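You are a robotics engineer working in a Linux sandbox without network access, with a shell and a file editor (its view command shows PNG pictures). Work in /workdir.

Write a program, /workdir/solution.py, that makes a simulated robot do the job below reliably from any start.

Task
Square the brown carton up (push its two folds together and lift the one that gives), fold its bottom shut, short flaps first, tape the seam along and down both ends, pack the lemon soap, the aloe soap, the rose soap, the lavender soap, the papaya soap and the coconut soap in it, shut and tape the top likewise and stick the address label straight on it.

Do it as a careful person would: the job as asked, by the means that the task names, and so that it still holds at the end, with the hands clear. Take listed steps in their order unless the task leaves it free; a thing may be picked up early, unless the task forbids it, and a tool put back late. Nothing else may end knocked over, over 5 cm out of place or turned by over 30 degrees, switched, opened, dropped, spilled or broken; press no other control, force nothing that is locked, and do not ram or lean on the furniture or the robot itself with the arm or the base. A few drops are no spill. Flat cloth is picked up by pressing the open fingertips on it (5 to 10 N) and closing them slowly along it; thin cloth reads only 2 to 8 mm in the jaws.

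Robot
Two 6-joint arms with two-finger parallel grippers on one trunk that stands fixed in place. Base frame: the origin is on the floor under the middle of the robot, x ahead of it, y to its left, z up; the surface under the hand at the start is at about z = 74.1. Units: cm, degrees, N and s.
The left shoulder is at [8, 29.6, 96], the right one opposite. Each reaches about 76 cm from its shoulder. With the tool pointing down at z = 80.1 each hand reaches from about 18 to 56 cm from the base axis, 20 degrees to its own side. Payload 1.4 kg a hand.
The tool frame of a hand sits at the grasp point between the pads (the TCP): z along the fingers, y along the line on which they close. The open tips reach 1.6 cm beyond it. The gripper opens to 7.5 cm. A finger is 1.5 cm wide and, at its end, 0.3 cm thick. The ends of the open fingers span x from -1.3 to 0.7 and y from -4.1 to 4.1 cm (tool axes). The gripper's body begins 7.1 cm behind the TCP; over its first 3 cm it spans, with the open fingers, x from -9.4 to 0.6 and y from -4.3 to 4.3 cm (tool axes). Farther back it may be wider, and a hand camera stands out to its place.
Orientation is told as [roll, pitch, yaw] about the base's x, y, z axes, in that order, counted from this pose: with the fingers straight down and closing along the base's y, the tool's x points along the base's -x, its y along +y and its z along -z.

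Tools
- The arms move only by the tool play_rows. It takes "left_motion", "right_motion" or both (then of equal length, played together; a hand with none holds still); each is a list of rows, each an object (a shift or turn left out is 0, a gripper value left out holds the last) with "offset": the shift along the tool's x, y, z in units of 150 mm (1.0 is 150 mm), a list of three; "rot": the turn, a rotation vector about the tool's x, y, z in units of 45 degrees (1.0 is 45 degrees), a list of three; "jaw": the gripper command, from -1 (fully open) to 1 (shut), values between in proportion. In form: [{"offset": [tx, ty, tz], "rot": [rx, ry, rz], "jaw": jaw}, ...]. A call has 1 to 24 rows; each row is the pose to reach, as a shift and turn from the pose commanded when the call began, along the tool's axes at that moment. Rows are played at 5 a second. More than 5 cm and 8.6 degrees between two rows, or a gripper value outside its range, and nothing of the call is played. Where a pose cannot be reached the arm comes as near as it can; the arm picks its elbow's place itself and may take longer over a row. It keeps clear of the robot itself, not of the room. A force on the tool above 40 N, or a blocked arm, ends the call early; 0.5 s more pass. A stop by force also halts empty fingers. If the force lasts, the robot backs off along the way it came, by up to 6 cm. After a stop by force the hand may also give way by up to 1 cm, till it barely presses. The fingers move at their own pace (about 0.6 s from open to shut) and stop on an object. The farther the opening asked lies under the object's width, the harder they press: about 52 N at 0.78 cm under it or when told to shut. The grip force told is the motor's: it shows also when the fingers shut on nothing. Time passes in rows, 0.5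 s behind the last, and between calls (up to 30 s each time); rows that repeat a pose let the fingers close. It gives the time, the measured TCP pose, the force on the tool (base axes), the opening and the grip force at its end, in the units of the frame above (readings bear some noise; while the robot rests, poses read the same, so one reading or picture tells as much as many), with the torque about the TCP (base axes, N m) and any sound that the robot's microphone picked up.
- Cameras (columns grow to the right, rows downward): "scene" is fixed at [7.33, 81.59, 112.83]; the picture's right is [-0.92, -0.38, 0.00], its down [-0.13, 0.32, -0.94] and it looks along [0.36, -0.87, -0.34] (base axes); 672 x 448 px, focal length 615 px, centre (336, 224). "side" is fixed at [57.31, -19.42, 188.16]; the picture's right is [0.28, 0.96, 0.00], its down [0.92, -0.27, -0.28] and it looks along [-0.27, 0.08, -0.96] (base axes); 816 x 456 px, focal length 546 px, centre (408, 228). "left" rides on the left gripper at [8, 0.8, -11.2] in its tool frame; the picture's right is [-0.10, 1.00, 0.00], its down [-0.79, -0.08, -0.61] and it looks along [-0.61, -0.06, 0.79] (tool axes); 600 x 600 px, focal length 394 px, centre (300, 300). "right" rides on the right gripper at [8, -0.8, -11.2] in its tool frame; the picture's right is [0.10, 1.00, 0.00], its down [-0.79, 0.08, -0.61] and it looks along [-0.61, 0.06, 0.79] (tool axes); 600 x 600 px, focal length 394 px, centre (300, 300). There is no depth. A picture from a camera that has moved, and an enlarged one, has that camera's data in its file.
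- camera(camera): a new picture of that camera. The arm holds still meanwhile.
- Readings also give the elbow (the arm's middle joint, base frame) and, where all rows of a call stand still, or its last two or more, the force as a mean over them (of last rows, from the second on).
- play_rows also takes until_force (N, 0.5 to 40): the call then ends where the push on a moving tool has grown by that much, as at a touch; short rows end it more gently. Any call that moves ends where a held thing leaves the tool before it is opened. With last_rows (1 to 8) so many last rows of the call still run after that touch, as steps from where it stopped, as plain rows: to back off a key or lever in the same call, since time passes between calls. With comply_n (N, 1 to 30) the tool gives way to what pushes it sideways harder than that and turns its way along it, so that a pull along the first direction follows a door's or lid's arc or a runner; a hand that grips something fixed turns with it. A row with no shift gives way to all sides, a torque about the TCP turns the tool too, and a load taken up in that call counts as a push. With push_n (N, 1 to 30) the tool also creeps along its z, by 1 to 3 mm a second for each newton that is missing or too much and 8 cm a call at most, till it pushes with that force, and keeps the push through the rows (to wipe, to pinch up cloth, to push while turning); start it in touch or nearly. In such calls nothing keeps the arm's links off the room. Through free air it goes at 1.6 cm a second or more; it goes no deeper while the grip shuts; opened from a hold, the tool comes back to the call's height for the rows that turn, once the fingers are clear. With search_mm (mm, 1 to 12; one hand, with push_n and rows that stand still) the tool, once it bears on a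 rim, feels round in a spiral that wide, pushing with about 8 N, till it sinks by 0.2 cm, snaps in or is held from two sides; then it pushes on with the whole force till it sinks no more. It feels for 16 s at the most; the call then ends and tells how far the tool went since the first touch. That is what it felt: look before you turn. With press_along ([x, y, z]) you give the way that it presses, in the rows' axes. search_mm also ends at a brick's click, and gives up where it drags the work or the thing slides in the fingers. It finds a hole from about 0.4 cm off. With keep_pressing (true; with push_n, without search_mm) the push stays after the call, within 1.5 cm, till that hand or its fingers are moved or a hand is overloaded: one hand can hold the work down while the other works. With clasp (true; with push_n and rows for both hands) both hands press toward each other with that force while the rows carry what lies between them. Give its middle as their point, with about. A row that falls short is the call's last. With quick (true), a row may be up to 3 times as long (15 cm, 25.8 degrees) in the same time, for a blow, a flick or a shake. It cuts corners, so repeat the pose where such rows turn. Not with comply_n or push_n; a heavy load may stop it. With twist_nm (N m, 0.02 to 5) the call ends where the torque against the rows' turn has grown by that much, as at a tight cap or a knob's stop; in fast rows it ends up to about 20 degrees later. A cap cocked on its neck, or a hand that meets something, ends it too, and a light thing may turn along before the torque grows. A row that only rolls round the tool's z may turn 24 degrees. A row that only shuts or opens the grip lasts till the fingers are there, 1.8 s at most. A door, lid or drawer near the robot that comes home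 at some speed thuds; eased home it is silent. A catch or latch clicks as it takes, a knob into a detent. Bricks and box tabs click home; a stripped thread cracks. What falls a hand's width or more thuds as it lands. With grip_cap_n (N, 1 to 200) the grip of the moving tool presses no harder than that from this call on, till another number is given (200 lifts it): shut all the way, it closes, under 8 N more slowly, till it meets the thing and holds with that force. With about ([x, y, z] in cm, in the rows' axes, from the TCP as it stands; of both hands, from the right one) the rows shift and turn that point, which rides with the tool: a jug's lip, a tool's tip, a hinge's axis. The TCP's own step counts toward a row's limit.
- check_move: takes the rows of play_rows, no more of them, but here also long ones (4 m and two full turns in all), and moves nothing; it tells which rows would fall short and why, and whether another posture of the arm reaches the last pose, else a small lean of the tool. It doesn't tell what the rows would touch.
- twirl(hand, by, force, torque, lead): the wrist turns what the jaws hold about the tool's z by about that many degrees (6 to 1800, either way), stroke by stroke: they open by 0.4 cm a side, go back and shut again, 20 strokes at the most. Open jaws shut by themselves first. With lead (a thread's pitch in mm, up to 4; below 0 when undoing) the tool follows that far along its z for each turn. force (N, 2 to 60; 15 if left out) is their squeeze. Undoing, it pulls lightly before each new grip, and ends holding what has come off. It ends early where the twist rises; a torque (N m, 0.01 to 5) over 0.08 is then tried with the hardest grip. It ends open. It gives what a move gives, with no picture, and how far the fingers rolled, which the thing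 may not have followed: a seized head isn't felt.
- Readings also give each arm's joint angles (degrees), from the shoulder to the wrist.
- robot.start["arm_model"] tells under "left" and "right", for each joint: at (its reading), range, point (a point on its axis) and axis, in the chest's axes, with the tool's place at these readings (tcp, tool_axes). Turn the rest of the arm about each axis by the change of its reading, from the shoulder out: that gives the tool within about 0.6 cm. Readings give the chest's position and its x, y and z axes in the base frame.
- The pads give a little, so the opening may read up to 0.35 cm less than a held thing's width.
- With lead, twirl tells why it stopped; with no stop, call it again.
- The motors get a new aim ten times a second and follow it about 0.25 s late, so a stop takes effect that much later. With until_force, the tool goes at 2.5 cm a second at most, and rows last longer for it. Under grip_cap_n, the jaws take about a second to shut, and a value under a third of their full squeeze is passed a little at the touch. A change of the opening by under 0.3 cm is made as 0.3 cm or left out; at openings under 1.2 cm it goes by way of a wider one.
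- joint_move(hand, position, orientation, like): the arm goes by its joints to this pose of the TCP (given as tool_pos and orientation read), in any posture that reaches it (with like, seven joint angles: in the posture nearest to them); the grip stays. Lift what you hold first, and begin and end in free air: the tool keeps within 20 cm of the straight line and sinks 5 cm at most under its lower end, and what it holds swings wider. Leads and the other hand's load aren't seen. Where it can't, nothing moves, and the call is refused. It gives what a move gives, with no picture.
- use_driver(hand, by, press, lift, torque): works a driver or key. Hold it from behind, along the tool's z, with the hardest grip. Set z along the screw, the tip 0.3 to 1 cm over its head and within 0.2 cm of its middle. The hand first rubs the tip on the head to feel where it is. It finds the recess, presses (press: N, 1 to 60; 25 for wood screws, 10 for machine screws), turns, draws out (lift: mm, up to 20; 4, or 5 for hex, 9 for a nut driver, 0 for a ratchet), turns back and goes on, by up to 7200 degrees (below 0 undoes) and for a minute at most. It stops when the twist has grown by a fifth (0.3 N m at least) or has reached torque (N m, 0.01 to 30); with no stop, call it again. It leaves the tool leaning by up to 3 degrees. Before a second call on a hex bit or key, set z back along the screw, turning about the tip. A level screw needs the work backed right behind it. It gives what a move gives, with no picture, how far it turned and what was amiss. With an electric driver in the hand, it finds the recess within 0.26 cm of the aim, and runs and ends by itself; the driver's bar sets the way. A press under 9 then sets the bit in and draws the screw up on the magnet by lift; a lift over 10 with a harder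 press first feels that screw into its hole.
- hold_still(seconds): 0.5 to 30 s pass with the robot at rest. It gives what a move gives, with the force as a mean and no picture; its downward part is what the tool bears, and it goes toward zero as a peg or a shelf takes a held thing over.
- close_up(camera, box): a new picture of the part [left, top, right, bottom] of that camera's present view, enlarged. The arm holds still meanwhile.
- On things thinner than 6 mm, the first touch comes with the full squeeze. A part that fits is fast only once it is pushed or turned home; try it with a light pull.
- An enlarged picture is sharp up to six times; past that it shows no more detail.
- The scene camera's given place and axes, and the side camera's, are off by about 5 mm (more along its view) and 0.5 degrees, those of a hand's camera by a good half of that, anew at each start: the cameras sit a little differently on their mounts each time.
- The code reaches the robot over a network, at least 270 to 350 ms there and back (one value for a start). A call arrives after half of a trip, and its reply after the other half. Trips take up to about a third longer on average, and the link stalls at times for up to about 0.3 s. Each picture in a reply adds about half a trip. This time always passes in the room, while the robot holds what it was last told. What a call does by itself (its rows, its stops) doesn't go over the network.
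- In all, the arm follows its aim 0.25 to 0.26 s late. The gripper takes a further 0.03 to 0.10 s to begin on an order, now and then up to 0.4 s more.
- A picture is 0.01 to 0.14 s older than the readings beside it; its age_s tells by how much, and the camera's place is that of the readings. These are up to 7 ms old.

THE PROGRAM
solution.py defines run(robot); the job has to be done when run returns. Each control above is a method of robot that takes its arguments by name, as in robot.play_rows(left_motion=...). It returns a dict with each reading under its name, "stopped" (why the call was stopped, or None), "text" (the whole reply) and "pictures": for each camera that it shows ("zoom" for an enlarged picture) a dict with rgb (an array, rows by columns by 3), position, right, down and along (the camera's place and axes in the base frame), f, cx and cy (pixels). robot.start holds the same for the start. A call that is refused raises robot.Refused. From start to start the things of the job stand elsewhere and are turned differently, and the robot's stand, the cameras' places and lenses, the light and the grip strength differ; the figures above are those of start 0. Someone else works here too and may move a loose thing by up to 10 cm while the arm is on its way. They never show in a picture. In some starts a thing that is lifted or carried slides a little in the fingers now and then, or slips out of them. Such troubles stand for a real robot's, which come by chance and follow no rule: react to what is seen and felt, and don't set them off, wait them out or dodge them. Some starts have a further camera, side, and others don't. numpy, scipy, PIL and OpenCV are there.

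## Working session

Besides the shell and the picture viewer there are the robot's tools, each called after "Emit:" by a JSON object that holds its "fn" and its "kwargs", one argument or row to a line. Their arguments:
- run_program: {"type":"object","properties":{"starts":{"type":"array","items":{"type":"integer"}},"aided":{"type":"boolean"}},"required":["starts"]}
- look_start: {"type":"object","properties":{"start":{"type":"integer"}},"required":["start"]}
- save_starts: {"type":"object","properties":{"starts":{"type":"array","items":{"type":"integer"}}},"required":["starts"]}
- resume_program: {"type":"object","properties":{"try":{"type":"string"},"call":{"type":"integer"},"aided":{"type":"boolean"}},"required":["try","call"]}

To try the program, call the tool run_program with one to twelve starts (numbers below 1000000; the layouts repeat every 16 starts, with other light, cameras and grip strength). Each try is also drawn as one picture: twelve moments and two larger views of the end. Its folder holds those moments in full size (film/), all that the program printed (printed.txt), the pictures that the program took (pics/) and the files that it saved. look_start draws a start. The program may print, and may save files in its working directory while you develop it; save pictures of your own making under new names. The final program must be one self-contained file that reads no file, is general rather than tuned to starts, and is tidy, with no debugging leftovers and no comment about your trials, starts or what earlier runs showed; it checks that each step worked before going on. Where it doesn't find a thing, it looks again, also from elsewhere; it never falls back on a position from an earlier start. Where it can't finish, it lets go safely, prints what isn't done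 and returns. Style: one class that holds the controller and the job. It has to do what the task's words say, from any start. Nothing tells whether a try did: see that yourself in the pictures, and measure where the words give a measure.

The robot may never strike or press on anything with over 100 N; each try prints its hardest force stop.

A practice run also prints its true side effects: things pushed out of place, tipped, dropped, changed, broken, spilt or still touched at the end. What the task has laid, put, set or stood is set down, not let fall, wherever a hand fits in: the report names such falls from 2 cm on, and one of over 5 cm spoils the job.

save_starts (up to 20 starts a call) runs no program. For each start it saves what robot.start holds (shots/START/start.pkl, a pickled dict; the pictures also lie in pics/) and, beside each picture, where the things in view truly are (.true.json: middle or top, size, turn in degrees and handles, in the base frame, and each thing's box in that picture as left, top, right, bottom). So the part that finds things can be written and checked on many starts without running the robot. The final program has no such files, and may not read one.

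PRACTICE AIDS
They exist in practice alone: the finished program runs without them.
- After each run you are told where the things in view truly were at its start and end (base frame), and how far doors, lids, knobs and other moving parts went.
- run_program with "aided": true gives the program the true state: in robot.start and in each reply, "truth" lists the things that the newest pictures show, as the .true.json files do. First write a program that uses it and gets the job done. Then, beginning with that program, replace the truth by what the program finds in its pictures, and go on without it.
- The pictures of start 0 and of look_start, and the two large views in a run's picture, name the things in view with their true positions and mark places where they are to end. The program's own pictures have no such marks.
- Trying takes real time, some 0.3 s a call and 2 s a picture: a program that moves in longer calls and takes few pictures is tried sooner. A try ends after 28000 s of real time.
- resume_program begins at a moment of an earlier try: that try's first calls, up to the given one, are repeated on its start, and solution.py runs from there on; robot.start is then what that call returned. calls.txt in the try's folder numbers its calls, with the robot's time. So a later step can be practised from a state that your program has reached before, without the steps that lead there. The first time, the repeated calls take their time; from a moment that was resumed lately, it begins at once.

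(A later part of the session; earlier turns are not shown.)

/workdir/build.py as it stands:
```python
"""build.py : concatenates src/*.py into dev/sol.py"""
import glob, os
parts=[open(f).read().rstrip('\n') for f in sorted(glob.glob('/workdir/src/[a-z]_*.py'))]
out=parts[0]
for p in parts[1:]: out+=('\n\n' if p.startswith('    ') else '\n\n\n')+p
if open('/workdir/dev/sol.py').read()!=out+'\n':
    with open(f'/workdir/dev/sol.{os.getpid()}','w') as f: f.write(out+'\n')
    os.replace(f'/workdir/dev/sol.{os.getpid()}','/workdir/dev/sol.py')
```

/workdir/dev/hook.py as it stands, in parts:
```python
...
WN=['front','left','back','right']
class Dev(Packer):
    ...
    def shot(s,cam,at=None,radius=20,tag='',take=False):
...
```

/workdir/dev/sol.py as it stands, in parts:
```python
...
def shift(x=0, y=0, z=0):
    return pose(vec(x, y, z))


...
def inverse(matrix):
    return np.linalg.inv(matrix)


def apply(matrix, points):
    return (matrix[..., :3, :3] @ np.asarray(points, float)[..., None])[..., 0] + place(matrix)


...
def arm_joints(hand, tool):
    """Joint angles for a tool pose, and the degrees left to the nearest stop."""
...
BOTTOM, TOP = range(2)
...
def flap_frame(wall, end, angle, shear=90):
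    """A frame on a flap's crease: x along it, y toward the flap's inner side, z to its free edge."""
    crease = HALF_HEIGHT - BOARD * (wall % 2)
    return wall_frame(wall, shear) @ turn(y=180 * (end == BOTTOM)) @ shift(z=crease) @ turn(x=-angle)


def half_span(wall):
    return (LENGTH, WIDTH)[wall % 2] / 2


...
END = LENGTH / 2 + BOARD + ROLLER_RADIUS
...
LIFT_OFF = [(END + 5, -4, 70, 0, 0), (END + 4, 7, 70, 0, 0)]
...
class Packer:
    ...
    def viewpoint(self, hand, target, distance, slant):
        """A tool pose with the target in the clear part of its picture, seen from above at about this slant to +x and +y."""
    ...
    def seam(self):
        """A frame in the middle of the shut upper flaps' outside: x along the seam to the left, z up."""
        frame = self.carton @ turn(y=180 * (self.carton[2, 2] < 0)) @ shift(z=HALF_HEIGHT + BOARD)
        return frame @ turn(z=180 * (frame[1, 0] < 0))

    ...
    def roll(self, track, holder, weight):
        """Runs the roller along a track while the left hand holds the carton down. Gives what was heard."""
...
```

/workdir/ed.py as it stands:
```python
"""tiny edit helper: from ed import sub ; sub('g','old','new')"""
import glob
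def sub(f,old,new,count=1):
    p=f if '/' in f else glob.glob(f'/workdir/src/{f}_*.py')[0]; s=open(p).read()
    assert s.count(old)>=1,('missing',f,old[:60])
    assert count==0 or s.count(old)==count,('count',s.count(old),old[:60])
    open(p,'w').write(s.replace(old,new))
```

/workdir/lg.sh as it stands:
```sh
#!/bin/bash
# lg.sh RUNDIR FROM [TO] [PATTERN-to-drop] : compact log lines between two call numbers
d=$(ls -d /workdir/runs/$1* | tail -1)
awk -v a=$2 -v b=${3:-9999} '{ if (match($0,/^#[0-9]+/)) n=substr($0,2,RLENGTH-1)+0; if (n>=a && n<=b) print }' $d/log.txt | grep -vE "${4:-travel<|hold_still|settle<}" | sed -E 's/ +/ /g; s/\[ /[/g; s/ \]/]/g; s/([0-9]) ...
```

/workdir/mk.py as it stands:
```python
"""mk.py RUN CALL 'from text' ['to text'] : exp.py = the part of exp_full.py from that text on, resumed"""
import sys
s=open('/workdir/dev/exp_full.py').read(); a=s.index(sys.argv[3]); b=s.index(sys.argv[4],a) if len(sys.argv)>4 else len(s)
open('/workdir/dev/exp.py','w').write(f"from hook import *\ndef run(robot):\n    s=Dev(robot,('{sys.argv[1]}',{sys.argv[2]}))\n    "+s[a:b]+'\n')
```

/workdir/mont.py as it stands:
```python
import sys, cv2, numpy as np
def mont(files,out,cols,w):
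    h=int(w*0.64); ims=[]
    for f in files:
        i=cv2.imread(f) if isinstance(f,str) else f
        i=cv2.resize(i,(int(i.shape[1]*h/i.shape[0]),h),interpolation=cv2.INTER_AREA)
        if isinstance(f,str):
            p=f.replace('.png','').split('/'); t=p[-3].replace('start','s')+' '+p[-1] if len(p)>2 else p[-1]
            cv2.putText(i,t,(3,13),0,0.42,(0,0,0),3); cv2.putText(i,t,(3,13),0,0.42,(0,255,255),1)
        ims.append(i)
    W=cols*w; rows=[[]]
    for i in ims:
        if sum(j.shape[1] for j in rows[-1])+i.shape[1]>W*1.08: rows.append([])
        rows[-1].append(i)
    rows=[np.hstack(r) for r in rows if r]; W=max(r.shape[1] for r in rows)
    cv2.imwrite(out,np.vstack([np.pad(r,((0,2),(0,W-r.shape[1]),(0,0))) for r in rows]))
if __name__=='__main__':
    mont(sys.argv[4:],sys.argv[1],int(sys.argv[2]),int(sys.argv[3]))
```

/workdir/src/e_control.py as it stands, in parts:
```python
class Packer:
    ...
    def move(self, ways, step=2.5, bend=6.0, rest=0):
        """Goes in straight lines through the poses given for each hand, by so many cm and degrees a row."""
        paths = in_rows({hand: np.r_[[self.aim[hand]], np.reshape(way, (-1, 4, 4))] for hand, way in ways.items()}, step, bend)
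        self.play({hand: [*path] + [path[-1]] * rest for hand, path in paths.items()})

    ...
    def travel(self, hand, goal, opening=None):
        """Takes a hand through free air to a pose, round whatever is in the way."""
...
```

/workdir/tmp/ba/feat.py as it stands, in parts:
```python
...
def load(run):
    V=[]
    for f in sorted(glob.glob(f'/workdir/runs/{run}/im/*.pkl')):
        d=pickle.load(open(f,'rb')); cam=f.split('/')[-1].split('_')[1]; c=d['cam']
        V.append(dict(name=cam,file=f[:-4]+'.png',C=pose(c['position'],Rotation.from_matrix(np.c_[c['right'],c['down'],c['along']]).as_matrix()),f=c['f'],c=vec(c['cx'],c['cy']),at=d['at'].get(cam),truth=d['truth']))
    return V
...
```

View /workdir/tmp/m.png

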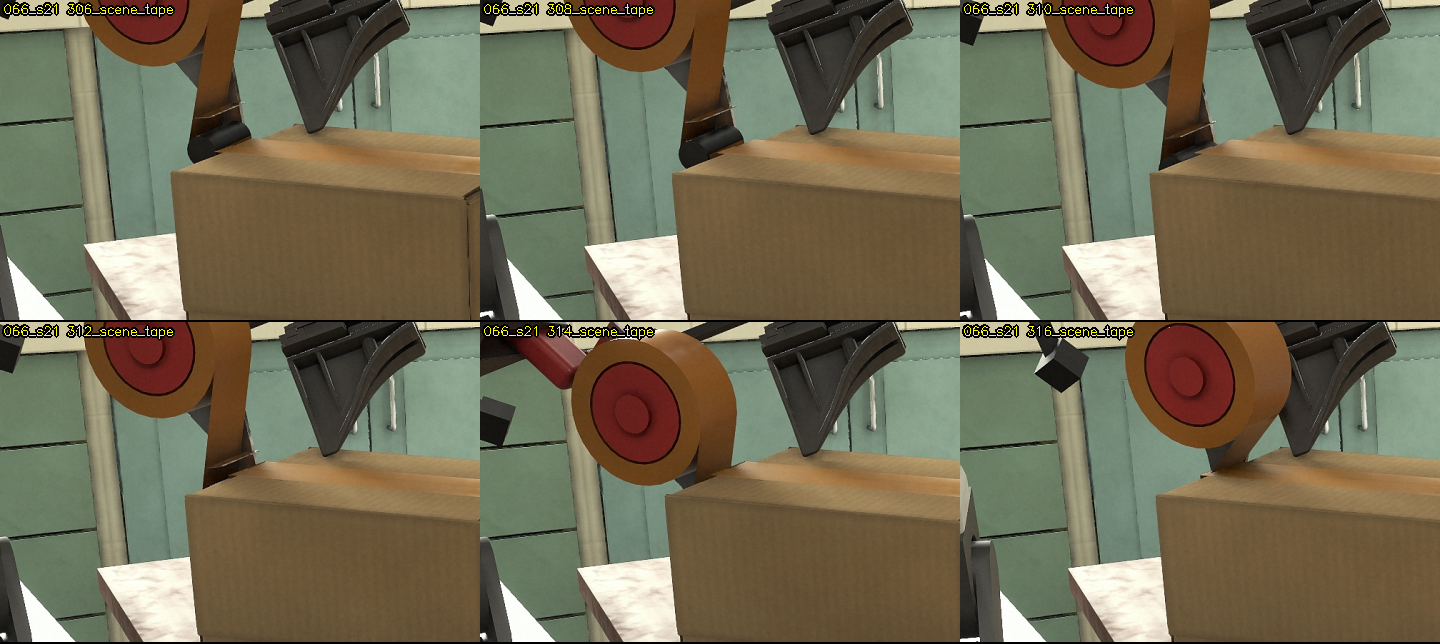

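```bash
cd /workdir && tail -14 runs/044*/log.txt | cut -c1-260; tail -12 runs/044*/exp_copy.py | cut -c1-260
```

```text
#158 t360 run<run |L [29.4 -3.3 96.7] e[0. 0. 0.] F[0 0 0] w7.5 left hand out of reach, approached as far as the arm can: row 7 (row 7: the arm would meet the other arm; short by 0.8 cm and 0.0 degrees)
#159 shot scene : C[34.5 -8.8 87. ] u133 z[  0.4  -0.  -57.3] sh90 bot[90 94 89 90] top[? ? ? ?] G[36.5, -11.6, 108.7] y-46.0 t90
#160 t366 travel<run |L [35. 1. 99.] e[0.2 -0.2 1. ] F[0 0 0] w0.0 
#161 t369 run<run |L [34.8 1.5 94.2] e[0. -2.1 5.1] F[-1 1 12] w0.0 
163 [ 0.   1.2 55.   1.  -6. ] roller [0.8 0.3 1.3] slope 56 axis [-0.8 -1. ] F [-0.8 -0.6 -1.1] heard: rip C[34.5 -8.7 87. ] u133 z[  0.3   0.1 -57.3] sh90 bot[90 94 89 90] top[0 -0 0 -0]
165 [ 9.5  1.2 40.   1.  -6. ] roller [10.8 -0.6  1.1] slope 42 axis [-2.2 -2. ] F [-2.6  0.9 -1.3] heard: rip, rip, rip C[34.6 -8.7 87. ] u133 z[  0.2  -0.  -57.3] sh90 bot[90 94 89 90] top[0 -0 0 -0]
167 [12.6  0.  38.  -2.  -1. ] roller [12.4 -1.   0.4] slope 44 axis [-2.4 -2.9] F [-0.9 -0.1 -3. ] right hand out of reach, approached as far as the arm can: row 2 (row 2: the arm would meet the robot's body; short by 0.7 cm and 4.0 degrees) C[34.6 -8.7 87.1]
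169 [12.6 -1.  38.  -6.  -1. ] roller [12.4 -1.   0.4] slope 44 axis [-2.4 -2.9] F [ 0.3  0.8 -2. ] right hand out of reach, approached as far as the arm can: row 2 (row 2: the arm would meet the robot's body; short by 0.6 cm and 5.0 degrees) C[34.6 -8.7 87. ]
171 [12.6 -5.  38.  -6.  -1. ] roller [12.4 -1.   0.4] slope 44 axis [-2.4 -2.9] F [-0.2 -0.1 -2.8] right hand out of reach, approached as far as the arm can: row 1 (row 1: the arm would meet the robot's body; short by 0.6 cm and 3.0 degrees) C[34.6 -8.7 87. ]
173 [12.6 -5.  48.  -6.  -1. ] roller [12.9 -0.5 -3.2] slope 48 axis [ 0.2 -2. ] F [ 6.2 -0.5 -3.3] heard: rip C[34.9 -8.4 87. ] u133 z[  0.3   0.1 -57.3] sh90 bot[90 94 89 90] top[0 -0 0 -0]
175 [12.6 -5.  58.  -6.  -1. ] roller [13.2 -0.7 -3.3] slope 58 axis [ 0.6 -1.9] F [ 8.3  0.2 -2.9] heard: snap C[35.  -8.4 87. ] u133 z[  0.2  -0.  -57.3] sh90 bot[90 94 89 90] top[0 -0 0 -0]
177 [13.6 -5.  70.  -6.  -1. ] roller [13.8 -0.7 -3.3] slope 70 axis [ 0.3 -1.9] F [ 8.1 -0.6 -2.8]  C[35.  -8.4 87. ] u133 z[  0.2  -0.  -57.3] sh90 bot[90 94 89 90] top[0 -0 0 -0]
179 [17.6 -3.  70.   0.   0. ] roller [16.7  0.  -2.2] slope 69 axis [-0.6  0.1] F [-1.2  0.2 -4.5]  C[34.9 -8.4 87. ] u133 z[  0.2   0.1 -57.3] sh90 bot[90 94 89 90] top[0 -0 0 -0]
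181 [17.6  6.  70.   0.   0. ] roller [17.7 -0.4  7.1] slope 71 axis [ 2.  -1.9] F [-0.3 -0.1 -4.1]  C[34.9 -8.4 87. ] u133 z[  0.2   0.1 -57.3] sh90 bot[90 94 89 90] top[0 -0 0 -0]
    s.travel('left',shift(z=4)@s.hold,0)
    s.move({'left':[s.hold,pressing('left',s.hold,-13*Z)]},step=1)
    go((0,r,55,1,-6))
    go((5,r,45,1,-6),(9.5,r,40,1,-6))
    go((E+r*.7,r*.7,38,0,-1),(E+r,0,38,-2,-1),cam='left')
    go((E+r,-1,38,-6,-1),cam='left')
    go((E+r,-5,38,-6,-1),cam='left')
    go((E+r,-5,48,-6,-1),cam='left')
    go((E+r,-5,58,-6,-1),cam='left')
    go((E+r+1,-5,70,-6,-1),cam='left')
    go((E+r+5,-3,70,0,0),cam='left')
    go((E+r+5,6,70,0,0),cam='side')
```

View /workdir/runs/066_start21/im/316_scene_tape.png

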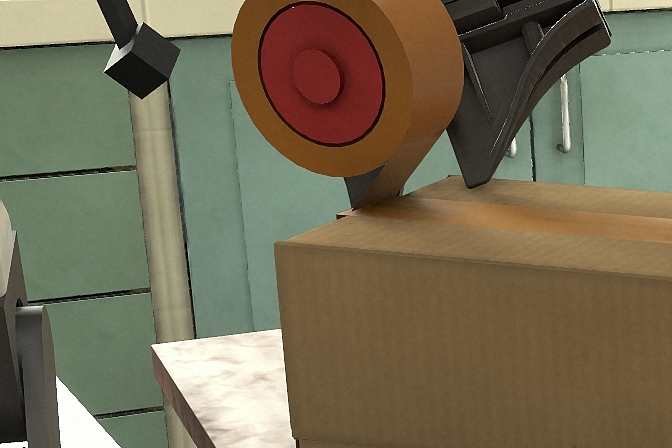

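```bash
cd /workdir && cat > dev/exp.py <<'E'
from hook import *
def run(robot):
    s=Dev(robot,('066_start21',316))
    H=s.at['left']
    for p in [(END+1,-5,70,-10,0),(END+1,-5,75,-14,0),(END+2.5,-5,70,0,0),(END+4,-5,70,0,0),(END+7,-5,70,0,0),LIFT_OFF[1]]: s.roll([p],H,18)
    s.move({"left": [H, shift(z=3) @ H @ shift(z=-3)]})
    s.travel("right", shift(z=12) @ s.gun_ready @ s.grasp)
    s.travel('left',s.viewpoint('left',apply(s.seam(),(11,0,-3)),26,(-35,45))); s.shot('left',tag='tail'); s.shot('side',tag='tail')
E
```

```text
(no output)
```

Emit:
{"fn": "resume_program", "kwargs": {
  "try": "066_start21",
  "call": 316,
  "aided": true
}}

```text
start 21: the program ran to its end; ended at 719 s after 18 calls; force stops 0; side effects: pc gun is still touched; picture: runs/067_start21/film.png
truly, at the start (base frame, cm): brown carton middle [44.4, -14.1, 75.0], turned -109.0 degrees; lemon soap middle [59.7, 28.3, 77.4], turned -178.0 degrees; brown carton inside top [40.2, -12.6, 83.2], turned -109.0 degrees; aloe soap middle [50.2, 28.0, 77.4], turned -178.0 degrees; rose soap middle [60.0, 18.2, 77.4], turned -178.0 degrees; lavender soap middle [50.5, 17.9, 77.4], turned -178.0 degrees; papaya soap middle [60.3, 8.2, 77.4], turned -178.0 degrees; coconut soap middle [50.8, 7.9, 77.4], turned -178.0 degrees; address label middle [45.0, -67.9, 83.4], turned -80.0 degrees; brown carton front bottom flap middle [35.8, -11.0, 75.0], turned to 0.0 degrees (shut 90.0, open 0.0); brown carton left bottom flap middle [37.2, -8.3, 75.7], turned to 0.0 degrees (shut 90.0, open 0.0); brown carton back bottom flap middle [30.5, -26.1, 75.9], turned to 0.0 degrees (shut 90.0, open 0.0); brown carton left wall middle [45.4, -11.2, 75.7], turned to 2.0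 degrees (shut 90.0, open 0.0); brown carton right bottom flap middle [29.8, -29.1, 75.3], turned to -0.0 degrees (shut 90.0, open 0.0); brown carton back wall middle [39.1, -29.2, 75.9], turned to 178.0 degrees (shut 90.0, open 0.0); brown carton right wall middle [38.1, -32.0, 75.3], turned to 2.0 degrees (shut 90.0, open 0.0)
truly, at the end (base frame, cm): brown carton middle [32.7, -14.3, 88.0], turned -51.0 degrees; lemon soap middle [59.7, 28.3, 77.4], turned -178.0 degrees; brown carton inside top [39.0, -9.2, 92.4], turned -51.0 degrees; aloe soap middle [50.2, 28.0, 77.4], turned -178.0 degrees; rose soap middle [60.0, 18.2, 77.4], turned -178.0 degrees; lavender soap middle [50.5, 17.9, 77.4], turned -178.0 degrees; papaya soap middle [60.3, 8.2, 77.4], turned -178.0 degrees; coconut soap middle [50.8, 7.9, 77.4], turned -178.0 degrees; address label middle [45.0, -67.9, 83.4], turned -80.0 degrees; red tape gun middle [40.1, -52.4, 91.1], turned 32.0 degrees; brown carton left wall middle [32.1, -0.6, 88.0], turned to 89.0 degrees (shut 90.0, open 0.0); brown carton left bottom flap middle [34.6, -3.8, 92.0], turned to 99.2 degrees (shut 90.0, open 0.0); packing tool board middle [42.4, -61.8, 75.4], turned -80.0 degrees; label feeder middle [47.6, -67.4, 79.7], turned -80.0 degrees; brown carton left top flap middle [32.0, -0.5, 79.2], turned to -1.2 degrees (shut 90.0, open 0.0); brown carton back bottom flap middle [42.4, -6.8, 93.0], turned to 90.5 degrees (shut 90.0, open 0.0)
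truly, parts that move: brown carton front bottom flap turns from 90 (shut) to 0 (open) degrees: 0 at the start, 0 to 90.6 on the way, 90.5 at the end; brown carton left bottom flap turns from 90 (shut) to 0 (open) degrees: 0 at the start, 0 to 99.2 on the way, 99.2 at the end; brown carton back bottom flap turns from 90 (shut) to 0 (open) degrees: 0 at the start, 0 to 90.5 on the way, 90.5 at the end; brown carton left wall turns from 90 (shut) to 0 (open) degrees: 2 at the start, 2 to 89 on the way, 89 at the end; brown carton right bottom flap turns from 90 (shut) to 0 (open) degrees: -0 at the start, -0 to 93.4 on the way, 93.4 at the end; brown carton back wall turns from 90 (shut) to 0 (open) degrees: 178 at the start, 91 to 178 on the way, 91 at the end; brown carton right wall turns from 90 (shut) to 0 (open) degrees: 2 at the start, 2 to 2 on the way, 2 at the end; brown carton left top flap turns from 90 (shut) to 0 (open) degrees: -1.2 at the start, -1.2 to -1.2 on the way, -1.2 at the end
```

```bash
cd /workdir && CUT=175 ./lg.sh 067 301 999 'travel<' | sed -E 's/ w[0-9.]+//g; s/\|L [^;]*//; s/carton moved.*//'; python3 mont.py tmp/m.png 2 600 $(ls runs/067*/im/*.png | tail -2)
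```

```text
#317 t686 roll |R [29.1 4.5 109.7] e[-2.3 5.5 3.5] F[-5 9 -4] ; snap
#318 GUN [13.6 -5 70 -10 0] roller [13.4 -0.9 -4.8] believed [11.4 -0.3 -4.1] slope 70 axis [-0.1 -3] 
#319 t689 roll |R [30.2 3.3 110.1] e[-3 8.2 4.2] F[-7 13 -2] 
#320 GUN [13.6 -5 75 -14 0] roller [13.6 -1 -4.6] believed [10.2 -0.4 -3.8] slope 74 axis [1.8 -3.1] 
#321 t694 roll |R [27.6 5.9 108.8] e[0 -0.4 -0.3] F[0 -1 -3] 
#322 GUN [15.1 -5 70 0 0] roller [14.8 -0.5 -6] believed [14.7 0.4 -5.3] slope 70 axis [-0.3 -1.9] 
#323 t696 roll |R [26.7 7.1 108.8] e[0.1 -0.4 -0.3] F[0 -2 -5] 
#324 GUN [16.6 -5 70 0 0] roller [16.3 -0.7 -5.9] believed [16 0.3 -5.2] slope 70 axis [-1.8 -1.8] 
#325 t698 roll |R [24.9 9.4 108.7] e[0.1 -0.4 -0.4] F[0 -2 -4] 
#326 GUN [19.6 -5 70 0 0] roller [19.2 -0.7 -6] believed [19 0.3 -5.3] slope 70 axis [-1.2 -1.9] 
#327 t703 roll |R [26.6 7.8 120.5] e[0 0.3 -0.6] F[-1 0 -5] 
#328 GUN [16.6 7 70 0 0] roller [17.4 -1.2 5.7] believed [16.9 -0.1 6.4] slope 70 axis [-0.1 -2.8] 
#329 t706 run 
#333 shot left tail: C[39.1 -9.2 87.8] u129 z[0.3 -0.6 -57.3] sh89 bot[? 99 90 ?] top[? -1 ? ?] G[40.1, -52.4, 91.1] y32.0 t4
#334 shot side tail: C[39.1 -9.2 87.8] u129 z[0.3 -0.6 -57.3] sh89 bot[? 99 90 ?] top[? -1 ? ?] G[40.1, -52.4, 91.1] y32.0 t4
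```

View /workdir/tmp/m.png

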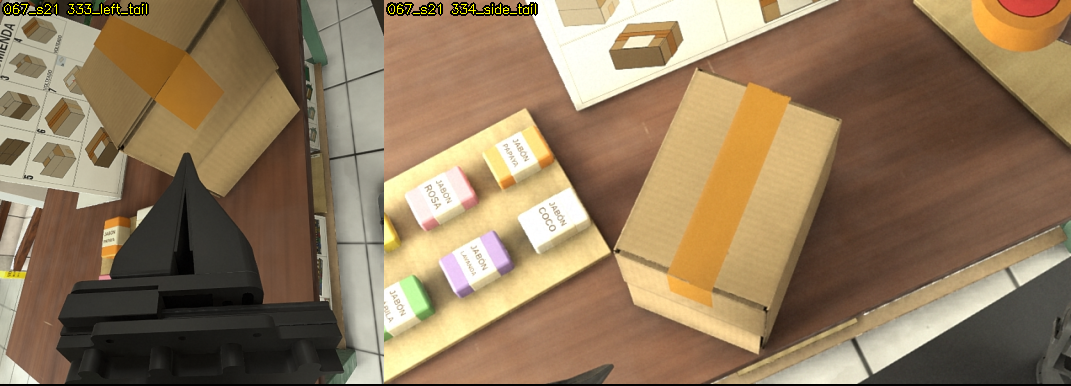

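```bash
cd /workdir && python3 - <<'E'
from ed import sub
sub('c','''DOWN_THE_END = [(END, -1.8, 40, -6, -1), (END, -6.5, 40, -6, -2.5)]
CUT = [(END, -6.5, 58, -6, -1), (END + 1, -6.5, 70, -6, -1)]
LIFT_OFF = [(END + 5, -4, 70, 0, 0), (END + 4, 7, 70, 0, 0)]''','''DOWN_THE_END = [(END, -1.8, 40, -7, -1), (END, -5.5, 40, -7, -2)]
CUTS = [(END + 0.7, -5.2, 60, -force, 0) for force in (7, 10, 13, 16, 20)]
LIFT_OFF = [(END + 4, -5, 65, 0, 0), (END + 4, 7, 70, 0, 0)]''')
sub('i','*PAST_THE_EDGE, *CUT]','*PAST_THE_EDGE, CUTS[0]]')
sub('i','''        self.roll(DOWN_THE_END[:1], holder, 18)
''','')
sub('i','if "snap" not in self.roll(CUT, holder, 18):','if not any("snap" in self.roll([cut], holder, 18) for cut in CUTS):')
E
python3 mk.py 064_start21 275 "s.tape(BOTTOM)"
```

```text
(no output)
```

Emit:
{"fn": "resume_program", "kwargs": {
  "try": "064_start21",
  "call": 275,
  "aided": true
}}

```text
start 21: the program crashed; ended at 1052 s after 233 calls; force stops 0; side effects: rose soap was let fall 4 cm into its place; lavender soap was let fall 5 cm into its place; picture: runs/068_start21/film.png
truly, at the start (base frame, cm): brown carton middle [44.4, -14.1, 75.0], turned -109.0 degrees; lemon soap middle [59.7, 28.3, 77.4], turned -178.0 degrees; brown carton inside top [40.2, -12.6, 83.2], turned -109.0 degrees; aloe soap middle [50.2, 28.0, 77.4], turned -178.0 degrees; rose soap middle [60.0, 18.2, 77.4], turned -178.0 degrees; lavender soap middle [50.5, 17.9, 77.4], turned -178.0 degrees; papaya soap middle [60.3, 8.2, 77.4], turned -178.0 degrees; coconut soap middle [50.8, 7.9, 77.4], turned -178.0 degrees; address label middle [45.0, -67.9, 83.4], turned -80.0 degrees; brown carton front bottom flap middle [35.8, -11.0, 75.0], turned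 to 0.0 degrees (shut 90.0, open 0.0); brown carton left bottom flap middle [37.2, -8.3, 75.7], turned to 0.0 degrees (shut 90.0, open 0.0); brown carton back bottom flap middle [30.5, -26.1, 75.9], turned to 0.0 degrees (shut 90.0, open 0.0); brown carton left wall middle [45.4, -11.2, 75.7], turned to 2.0 degrees (shut 90.0, open 0.0); brown carton right bottom flap middle [29.8, -29.1, 75.3], turned to -0.0 degrees (shut 90.0, open 0.0); brown carton back wall middle [39.1, -29.2, 75.9], turned to 178.0 degrees (shut 90.0, open 0.0); brown carton right wall middle [38.1, -32.0, 75.3], turned to 2.0 degrees (shut 90.0, open 0.0)
truly, at the end (base frame, cm): brown carton middle [46.4, -3.5, 80.1], turned -54.0 degrees; lemon soap middle [46.6, -11.9, 77.0], turned 36.0 degrees; brown carton inside top [39.8, -8.2, 75.6], turned -54.0 degrees; aloe soap middle [41.4, -15.2, 77.0], turned 34.0 degrees; rose soap middle [41.9, -5.3, 76.9], turned -146.0 degrees; lavender soap middle [36.4, -8.2, 76.9], turned -143.0 degrees; papaya soap middle [60.3, 8.2, 77.4], turned -178.0 degrees; coconut soap middle [48.3, 9.6, 77.4], turned -178.0 degrees; address label middle [45.0, -67.9, 83.4], turned -80.0 degrees; brown carton left wall middle [33.3, 0.7, 80.1], turned to 89.0 degrees (shut 90.0, open 0.0); brown carton left bottom flap middle [35.8, -2.5, 75.4], turned to 90.0 degrees (shut 90.0, open 0.0); brown carton back wall middle [33.3, -13.2, 80.1], turned to 91.0 degrees (shut 90.0, open 0.0); brown carton back bottom flap middle [36.6, -10.9, 75.0], turned to 90.3 degrees (shut 90.0, open 0.0); brown carton left top flap middle [33.3, 0.7, 88.8], turned to -0.3 degrees (shut 90.0, open 0.0); brown carton back top flap middle [33.3, -13.2, 89.2], turned to 0.5 degrees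 (shut 90.0, open 0.0); brown carton front bottom flap middle [43.1, -5.8, 75.0], turned to 90.3 degrees (shut 90.0, open 0.0)
truly, parts that move: brown carton front bottom flap turns from 90 (shut) to 0 (open) degrees: 0 at the start, 0 to 90.5 on the way, 90.3 at the end; brown carton left bottom flap turns from 90 (shut) to 0 (open) degrees: 0 at the start, 0 to 99.2 on the way, 90 at the end; brown carton back bottom flap turns from 90 (shut) to 0 (open) degrees: 0 at the start, 0 to 90.4 on the way, 90.3 at the end; brown carton left wall turns from 90 (shut) to 0 (open) degrees: 2 at the start, 2 to 89 on the way, 89 at the end; brown carton right bottom flap turns from 90 (shut) to 0 (open) degrees: -0 at the start, -0 to 93.1 on the way, 90.1 at the end; brown carton back wall turns from 90 (shut) to 0 (open) degrees: 178 at the start, 91 to 178 on the way, 91 at the end; brown carton right wall turns from 90 (shut) to 0 (open) degrees: 2 at the start, 2 to 89 on the way, 89 at the end; brown carton left top flap turns from 90 (shut) to 0 (open) degrees: -1.2 at the start, -5.9 to -0.3 on the way, -0.3 at the end
Traceback (most recent call last):
  File "solution.py", line 5, in run
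    exp.run(robot)
    ~~~~~~~^^^^^^^
  File "/workdir/dev/exp.py", line 6, in run
    for n in SOAPS: s.pack(n)
                    ~~~~~~^^^
  File "/workdir/dev/sol.py", line 1627, in pack
    self.grip("left", self.width["left"] + 0.9)
    ~~~~~~~~~^^^^^^^^^^^^^^^^^^^^^^^^^^^^^^^^^^
  File "/workdir/dev/sol.py", line 793, in grip
    self.play({hand: [self.aim[hand]] * 5})
    ~~~~~~~~~^^^^^^^^^^^^^^^^^^^^^^^^^^^^^^
  File "/workdir/dev/hook.py", line 46, in play
    try: super().play(paths)
         ~~~~~~~~~~~~^^^^^^^
  File "/workdir/dev/sol.py", line 750, in play
    raise RuntimeError(reply["stopped"] or "a pose is out of reach")
RuntimeError: a pose is out of reach
```

```bash
cd /workdir && CUT=150 ./lg.sh 068 311 320 'travel<' | sed -E 's/ w[0-9.]+//g; s/\|L [^;]*//; s/carton moved.*//' ; CUT=190 ./lg.sh 068 400 999 'travel<|steer<|settle<pack|#[0-9]+ t[0-9]+ pack' | awk '/settle<steer/{l=$0; next} {if(l)print l; l=""; print}' | sed -E 's/ sh89.*//' | tail -36; python3 mont.py tmp/m.png 4 380 $(ls runs/068*/im/*packed.png) runs/068*/film/$(ls runs/068*/film | tail -1)
```

```text
#311 GUN [11.4 1.2 40 1 -3] roller [12.8 -0.6 -0.9] believed [12.6 -0.1 -0.2] slope 42 axis [-2.2 -0.9] 
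#312 t676 roll<tape |R [22.3 12.5 109.1] e[0.1 -0.4 -0.4] F[0 -1 -5] 
#313 GUN [13.2 0.3 40 0.5 -0.5] roller [13.6 -0.5 -0.9] believed [13.5 0.1 -0.4] slope 41 axis [-2.3 -0.9] 
#314 t678 roll<tape |R [22.4 12.5 108] e[-0.1 -0.1 0.7] F[0 -1 -3] 
#315 GUN [13.1 -1.5 40 0 -1] roller [13.3 -0.5 -1.9] believed [13.4 0 -1.4] slope 40 axis [-2.1 -0.9] 
#316 t682 roll<tape |R [23 11.5 103.4] e[-1.9 3.1 2] F[-4 4 -3] ; rip, rip
#317 GUN [12.6 -5.5 40 -7 -2] roller [12.5 0.2 -6.3] believed [11.6 0.8 -5.4] slope 40 axis [-0.1 -0.9] 
#318 t686 roll<<genexpr> |R [26.6 7.4 107.4] e[-2 3.8 1.6] F[-4 8 -3] ; snap
#319 GUN [13.3 -5.2 60 -7 0] roller [12.8 0.1 -5.8] believed [11.7 0.6 -5.1] slope 58 axis [1.1 -0.9] 
#402 FIT q0.85 C[41.6 -10 80.1] u90
pinch left 0 m21@0[30 53 46 62 59 -55] carton 0.8 [8.5 36.2 0.1] 0.6
#408 FIT q0.85 C[41.5 -10 80.1] u89
#414 t880 settle<steer |L [49.7 -1.4 90.7] e[0.1 0.2 0.1] F[-3 2 -1] w4.0 
#415 t882 grip<take_flap |L [49.8 -1.4 90.9] e[0.1 0.1 0.3] F[-2 1 0] w0.2 
#416 t885 drag_to_station |L [41.4 3.5 90.9] e[0.2 0.2 -0.2] F[1 -1 1] w0.2 
#417 t886 settle<drag_to_station |L [41.3 3.4 90.9] e[0.3 0.3 -0.5] F[1 0 0] w0.2 
#418 t888 grip<leave_flap |L [41.3 3.5 90.9] e[0.1 0.1 0] F[0 0 0] w4.0 
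#419 t890 leave_flap<drag_to_station |L [39.2 6.2 95.8] e[0.1 -0.3 -0.4] F[1 -2 0] w4.0 
#425 FIT q0.83 C[39.8 -8.1 80.1] u125
carry lemon [-1.8 20.5 -8.9 -0.3 3.7 -6.4 0.1 2.6 3.4 -1.2] 3.3
#428 SEEK lemon [59.6 28.2 78.6 90.7 4.4] q0.99 err[0.1 -0.2 0] -1.3
#431 t915 grip<pack |L [59.2 25.7 78.2] e[0.2 0.2 0.5] F[-1 0 2] w4.6 
#442 t935 settle<steer |L [44.6 -10.1 78.1] e[0.3 -0.2 0.8] F[0 1 0] w4.6 
#443 t937 grip<pack |L [44.6 -10.1 78.1] e[0.3 -0.2 0.8] F[0 0 0] w5.5 
#445 shot left packed: C[39.9 -8.3 80.1] u126
carry aloe [-1.8 21.9 -0.3 0.1 1 7.4 -0.6 1.6 6.9 4.8] 2.8
#448 SEEK aloe [50.1 28.2 78.6 -88.9 4.4] q1.00 err[0.1 0.1 0] -0.9
#451 t954 grip<pack |L [50.1 25.6 78.2] e[0.2 -0.1 0.4] F[0 0 0] w4.6 
#462 t973 settle<steer |L [40 -13.2 78.3] e[0.3 -0.2 1] F[-1 -1 2] w4.6 
#463 t975 grip<pack |L [40 -13.2 78.3] e[0.2 -0.2 1] F[0 0 1] w5.5 
#465 shot left packed: C[39.9 -8.3 80.1] u126
carry rose [-2 16 -7.6 0.6 0.3 -7.1 -0.4 3 2.7 -6.4] 4.4
#468 SEEK rose [59.6 17.3 78.6 90.5 4.6] q1.00 err[-0.2 -1 0] -1.5
#471 t990 grip<pack |L [59.5 19.9 78.5] e[0.2 0.2 0.2] F[1 0 1] w4.6 
#485 t1012 settle<steer |L [40.2 -3.5 82.1] e[-0.1 0.4 5.8] F[-4 -1 23] w4.6 
#486 t1014 grip<pack |L [40.2 -3.5 82.1] e[-0.1 0.4 5.8] F[-3 -1 23] w5.5 
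#488 shot left packed: C[39.8 -8.3 80.1] u126 z[0.2 0 57.3]
carry lavender [-2 12.3 -0.8 0 2.9 9.4 0.1 -0.1 4 8.1] 3.7
#491 SEEK lavender [50.6 18 78.5 -88.4 4.7] q0.99 err[0.2 0 -0.1] -0.4
#494 t1029 grip<pack |L [50.6 20.7 78.2] e[0.3 -0.1 0.6] F[1 0 2] w4.6 
#507 t1049 settle<steer |L [35.3 -6.7 82.1] e[-0.1 0.5 5.7] F[1 2 22] w4.6 
#508 t1052 grip<pack |L [34.7 -5.8 82.4] e[0 0 0] F[0 0 0] w5.5 left hand out of reach, approached as far as the arm can: row 1 (row 1: the arm can't take that pose from this posture; short 
```

View /workdir/tmp/m.png

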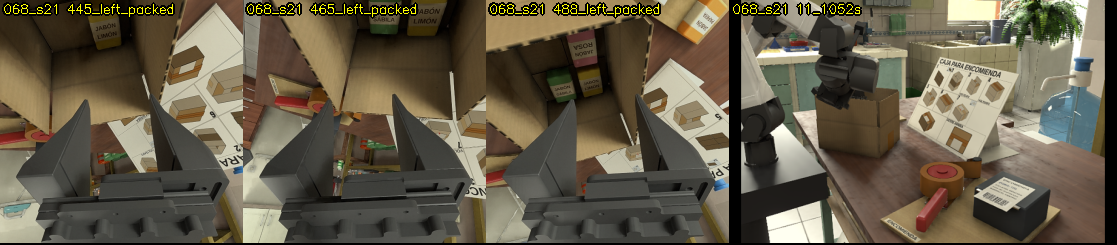

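```bash
cd /workdir && cat > tmp/g1.py <<'E'
import sys; sys.path.insert(0,'/workdir/dev')
from hook import *
for n in (442,485,507):
    d=pickle.load(open(f'/workdir/runs/068_start21/st/{n}.pkl','rb'))
    T=d['at']['left']; C=d['carton']; print(n,arm_joints('left',T)[0],'tool in carton',(inverse(C)@T)[:3].round(2).tolist())
    for w in range(4):
        F=inverse(T)@C@flap_frame(w,TOP,d['flaps'][1][w]); h=half_span(w)
        print('  ',WN[w],*[apply(F,(x,0,8)) for x in (-h,0,h)])
E
OMP_NUM_THREADS=1 python3 tmp/g1.py; python3 - <<'E'
import cv2,glob
f=sorted(glob.glob('/workdir/runs/068*/film/*'))[-1]; im=cv2.imread(f); print(im.shape); h,w=im.shape[:2]
cv2.imwrite('/workdir/tmp/m.png',cv2.resize(im[int(.05*h):int(.7*h),int(.12*w):int(.5*w)],None,fx=2.5,fy=2.5,interpolation=cv2.INTER_CUBIC))
E
```

```text
442 [47.7 61.6 58.  35.4 93.2 -8.7] tool in carton [[0.91, 0.0, -0.41, -4.39], [-0.04, -0.99, -0.11, -2.8], [-0.41, 0.11, -0.91, -1.93]]
   front [-11.9   6.9 -10.3] [ -1.9   7.  -14.9] [  8.1   7.  -19.4]
   left [  8.3   6.9 -19.1] [  8.   -1.1 -20. ] [  7.6  -9.  -20.8]
   back [  7.4  -8.8 -21.1] [ -2.6  -8.9 -16.5] [-12.6  -8.9 -12. ]
   right [-12.7  -9.1 -11.6] [-12.3  -1.1 -10.8] [-12.    6.8  -9.9]
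485 [47.4 46.5 75.8 41.  96.4 -9.1] tool in carton [[0.96, 0.0, -0.27, 3.6], [-0.04, -0.99, -0.15, -3.04], [-0.27, 0.15, -0.95, 2.04]]
   front [-16.8   6.6  -5.8] [-6.2  6.6 -8.8] [  4.4   6.7 -11.8]
   left [  4.6   6.5 -11.5] [  4.2  -1.4 -12.7] [  3.9  -9.3 -13.8]
   back [  3.7  -9.1 -14.1] [ -6.8  -9.1 -11.1] [-17.4  -9.1  -8.2]
   right [-17.6  -9.3  -7.8] [-17.2  -1.4  -6.6] [-16.9   6.5  -5.4]
507 [48.2 47.  74.4 44.5 79.9 -3.9] tool in carton [[0.97, 0.0, -0.26, 3.84], [0.04, -0.99, 0.15, 2.83], [-0.25, -0.15, -0.96, 2.08]]
   front [-17.6   9.1  -8.3] [ -6.9   9.1 -11.2] [  3.7   9.1 -14. ]
   left [  3.9   9.1 -13.6] [  4.2   1.2 -12.5] [  4.5  -6.7 -11.3]
   back [  4.3  -6.7 -11.6] [-6.3 -6.7 -8.8] [-16.9  -6.7  -6. ]
   right [-17.   -6.7  -5.6] [-17.4   1.2  -6.7] [-17.7   9.1  -7.9]
(400, 640, 3)
```

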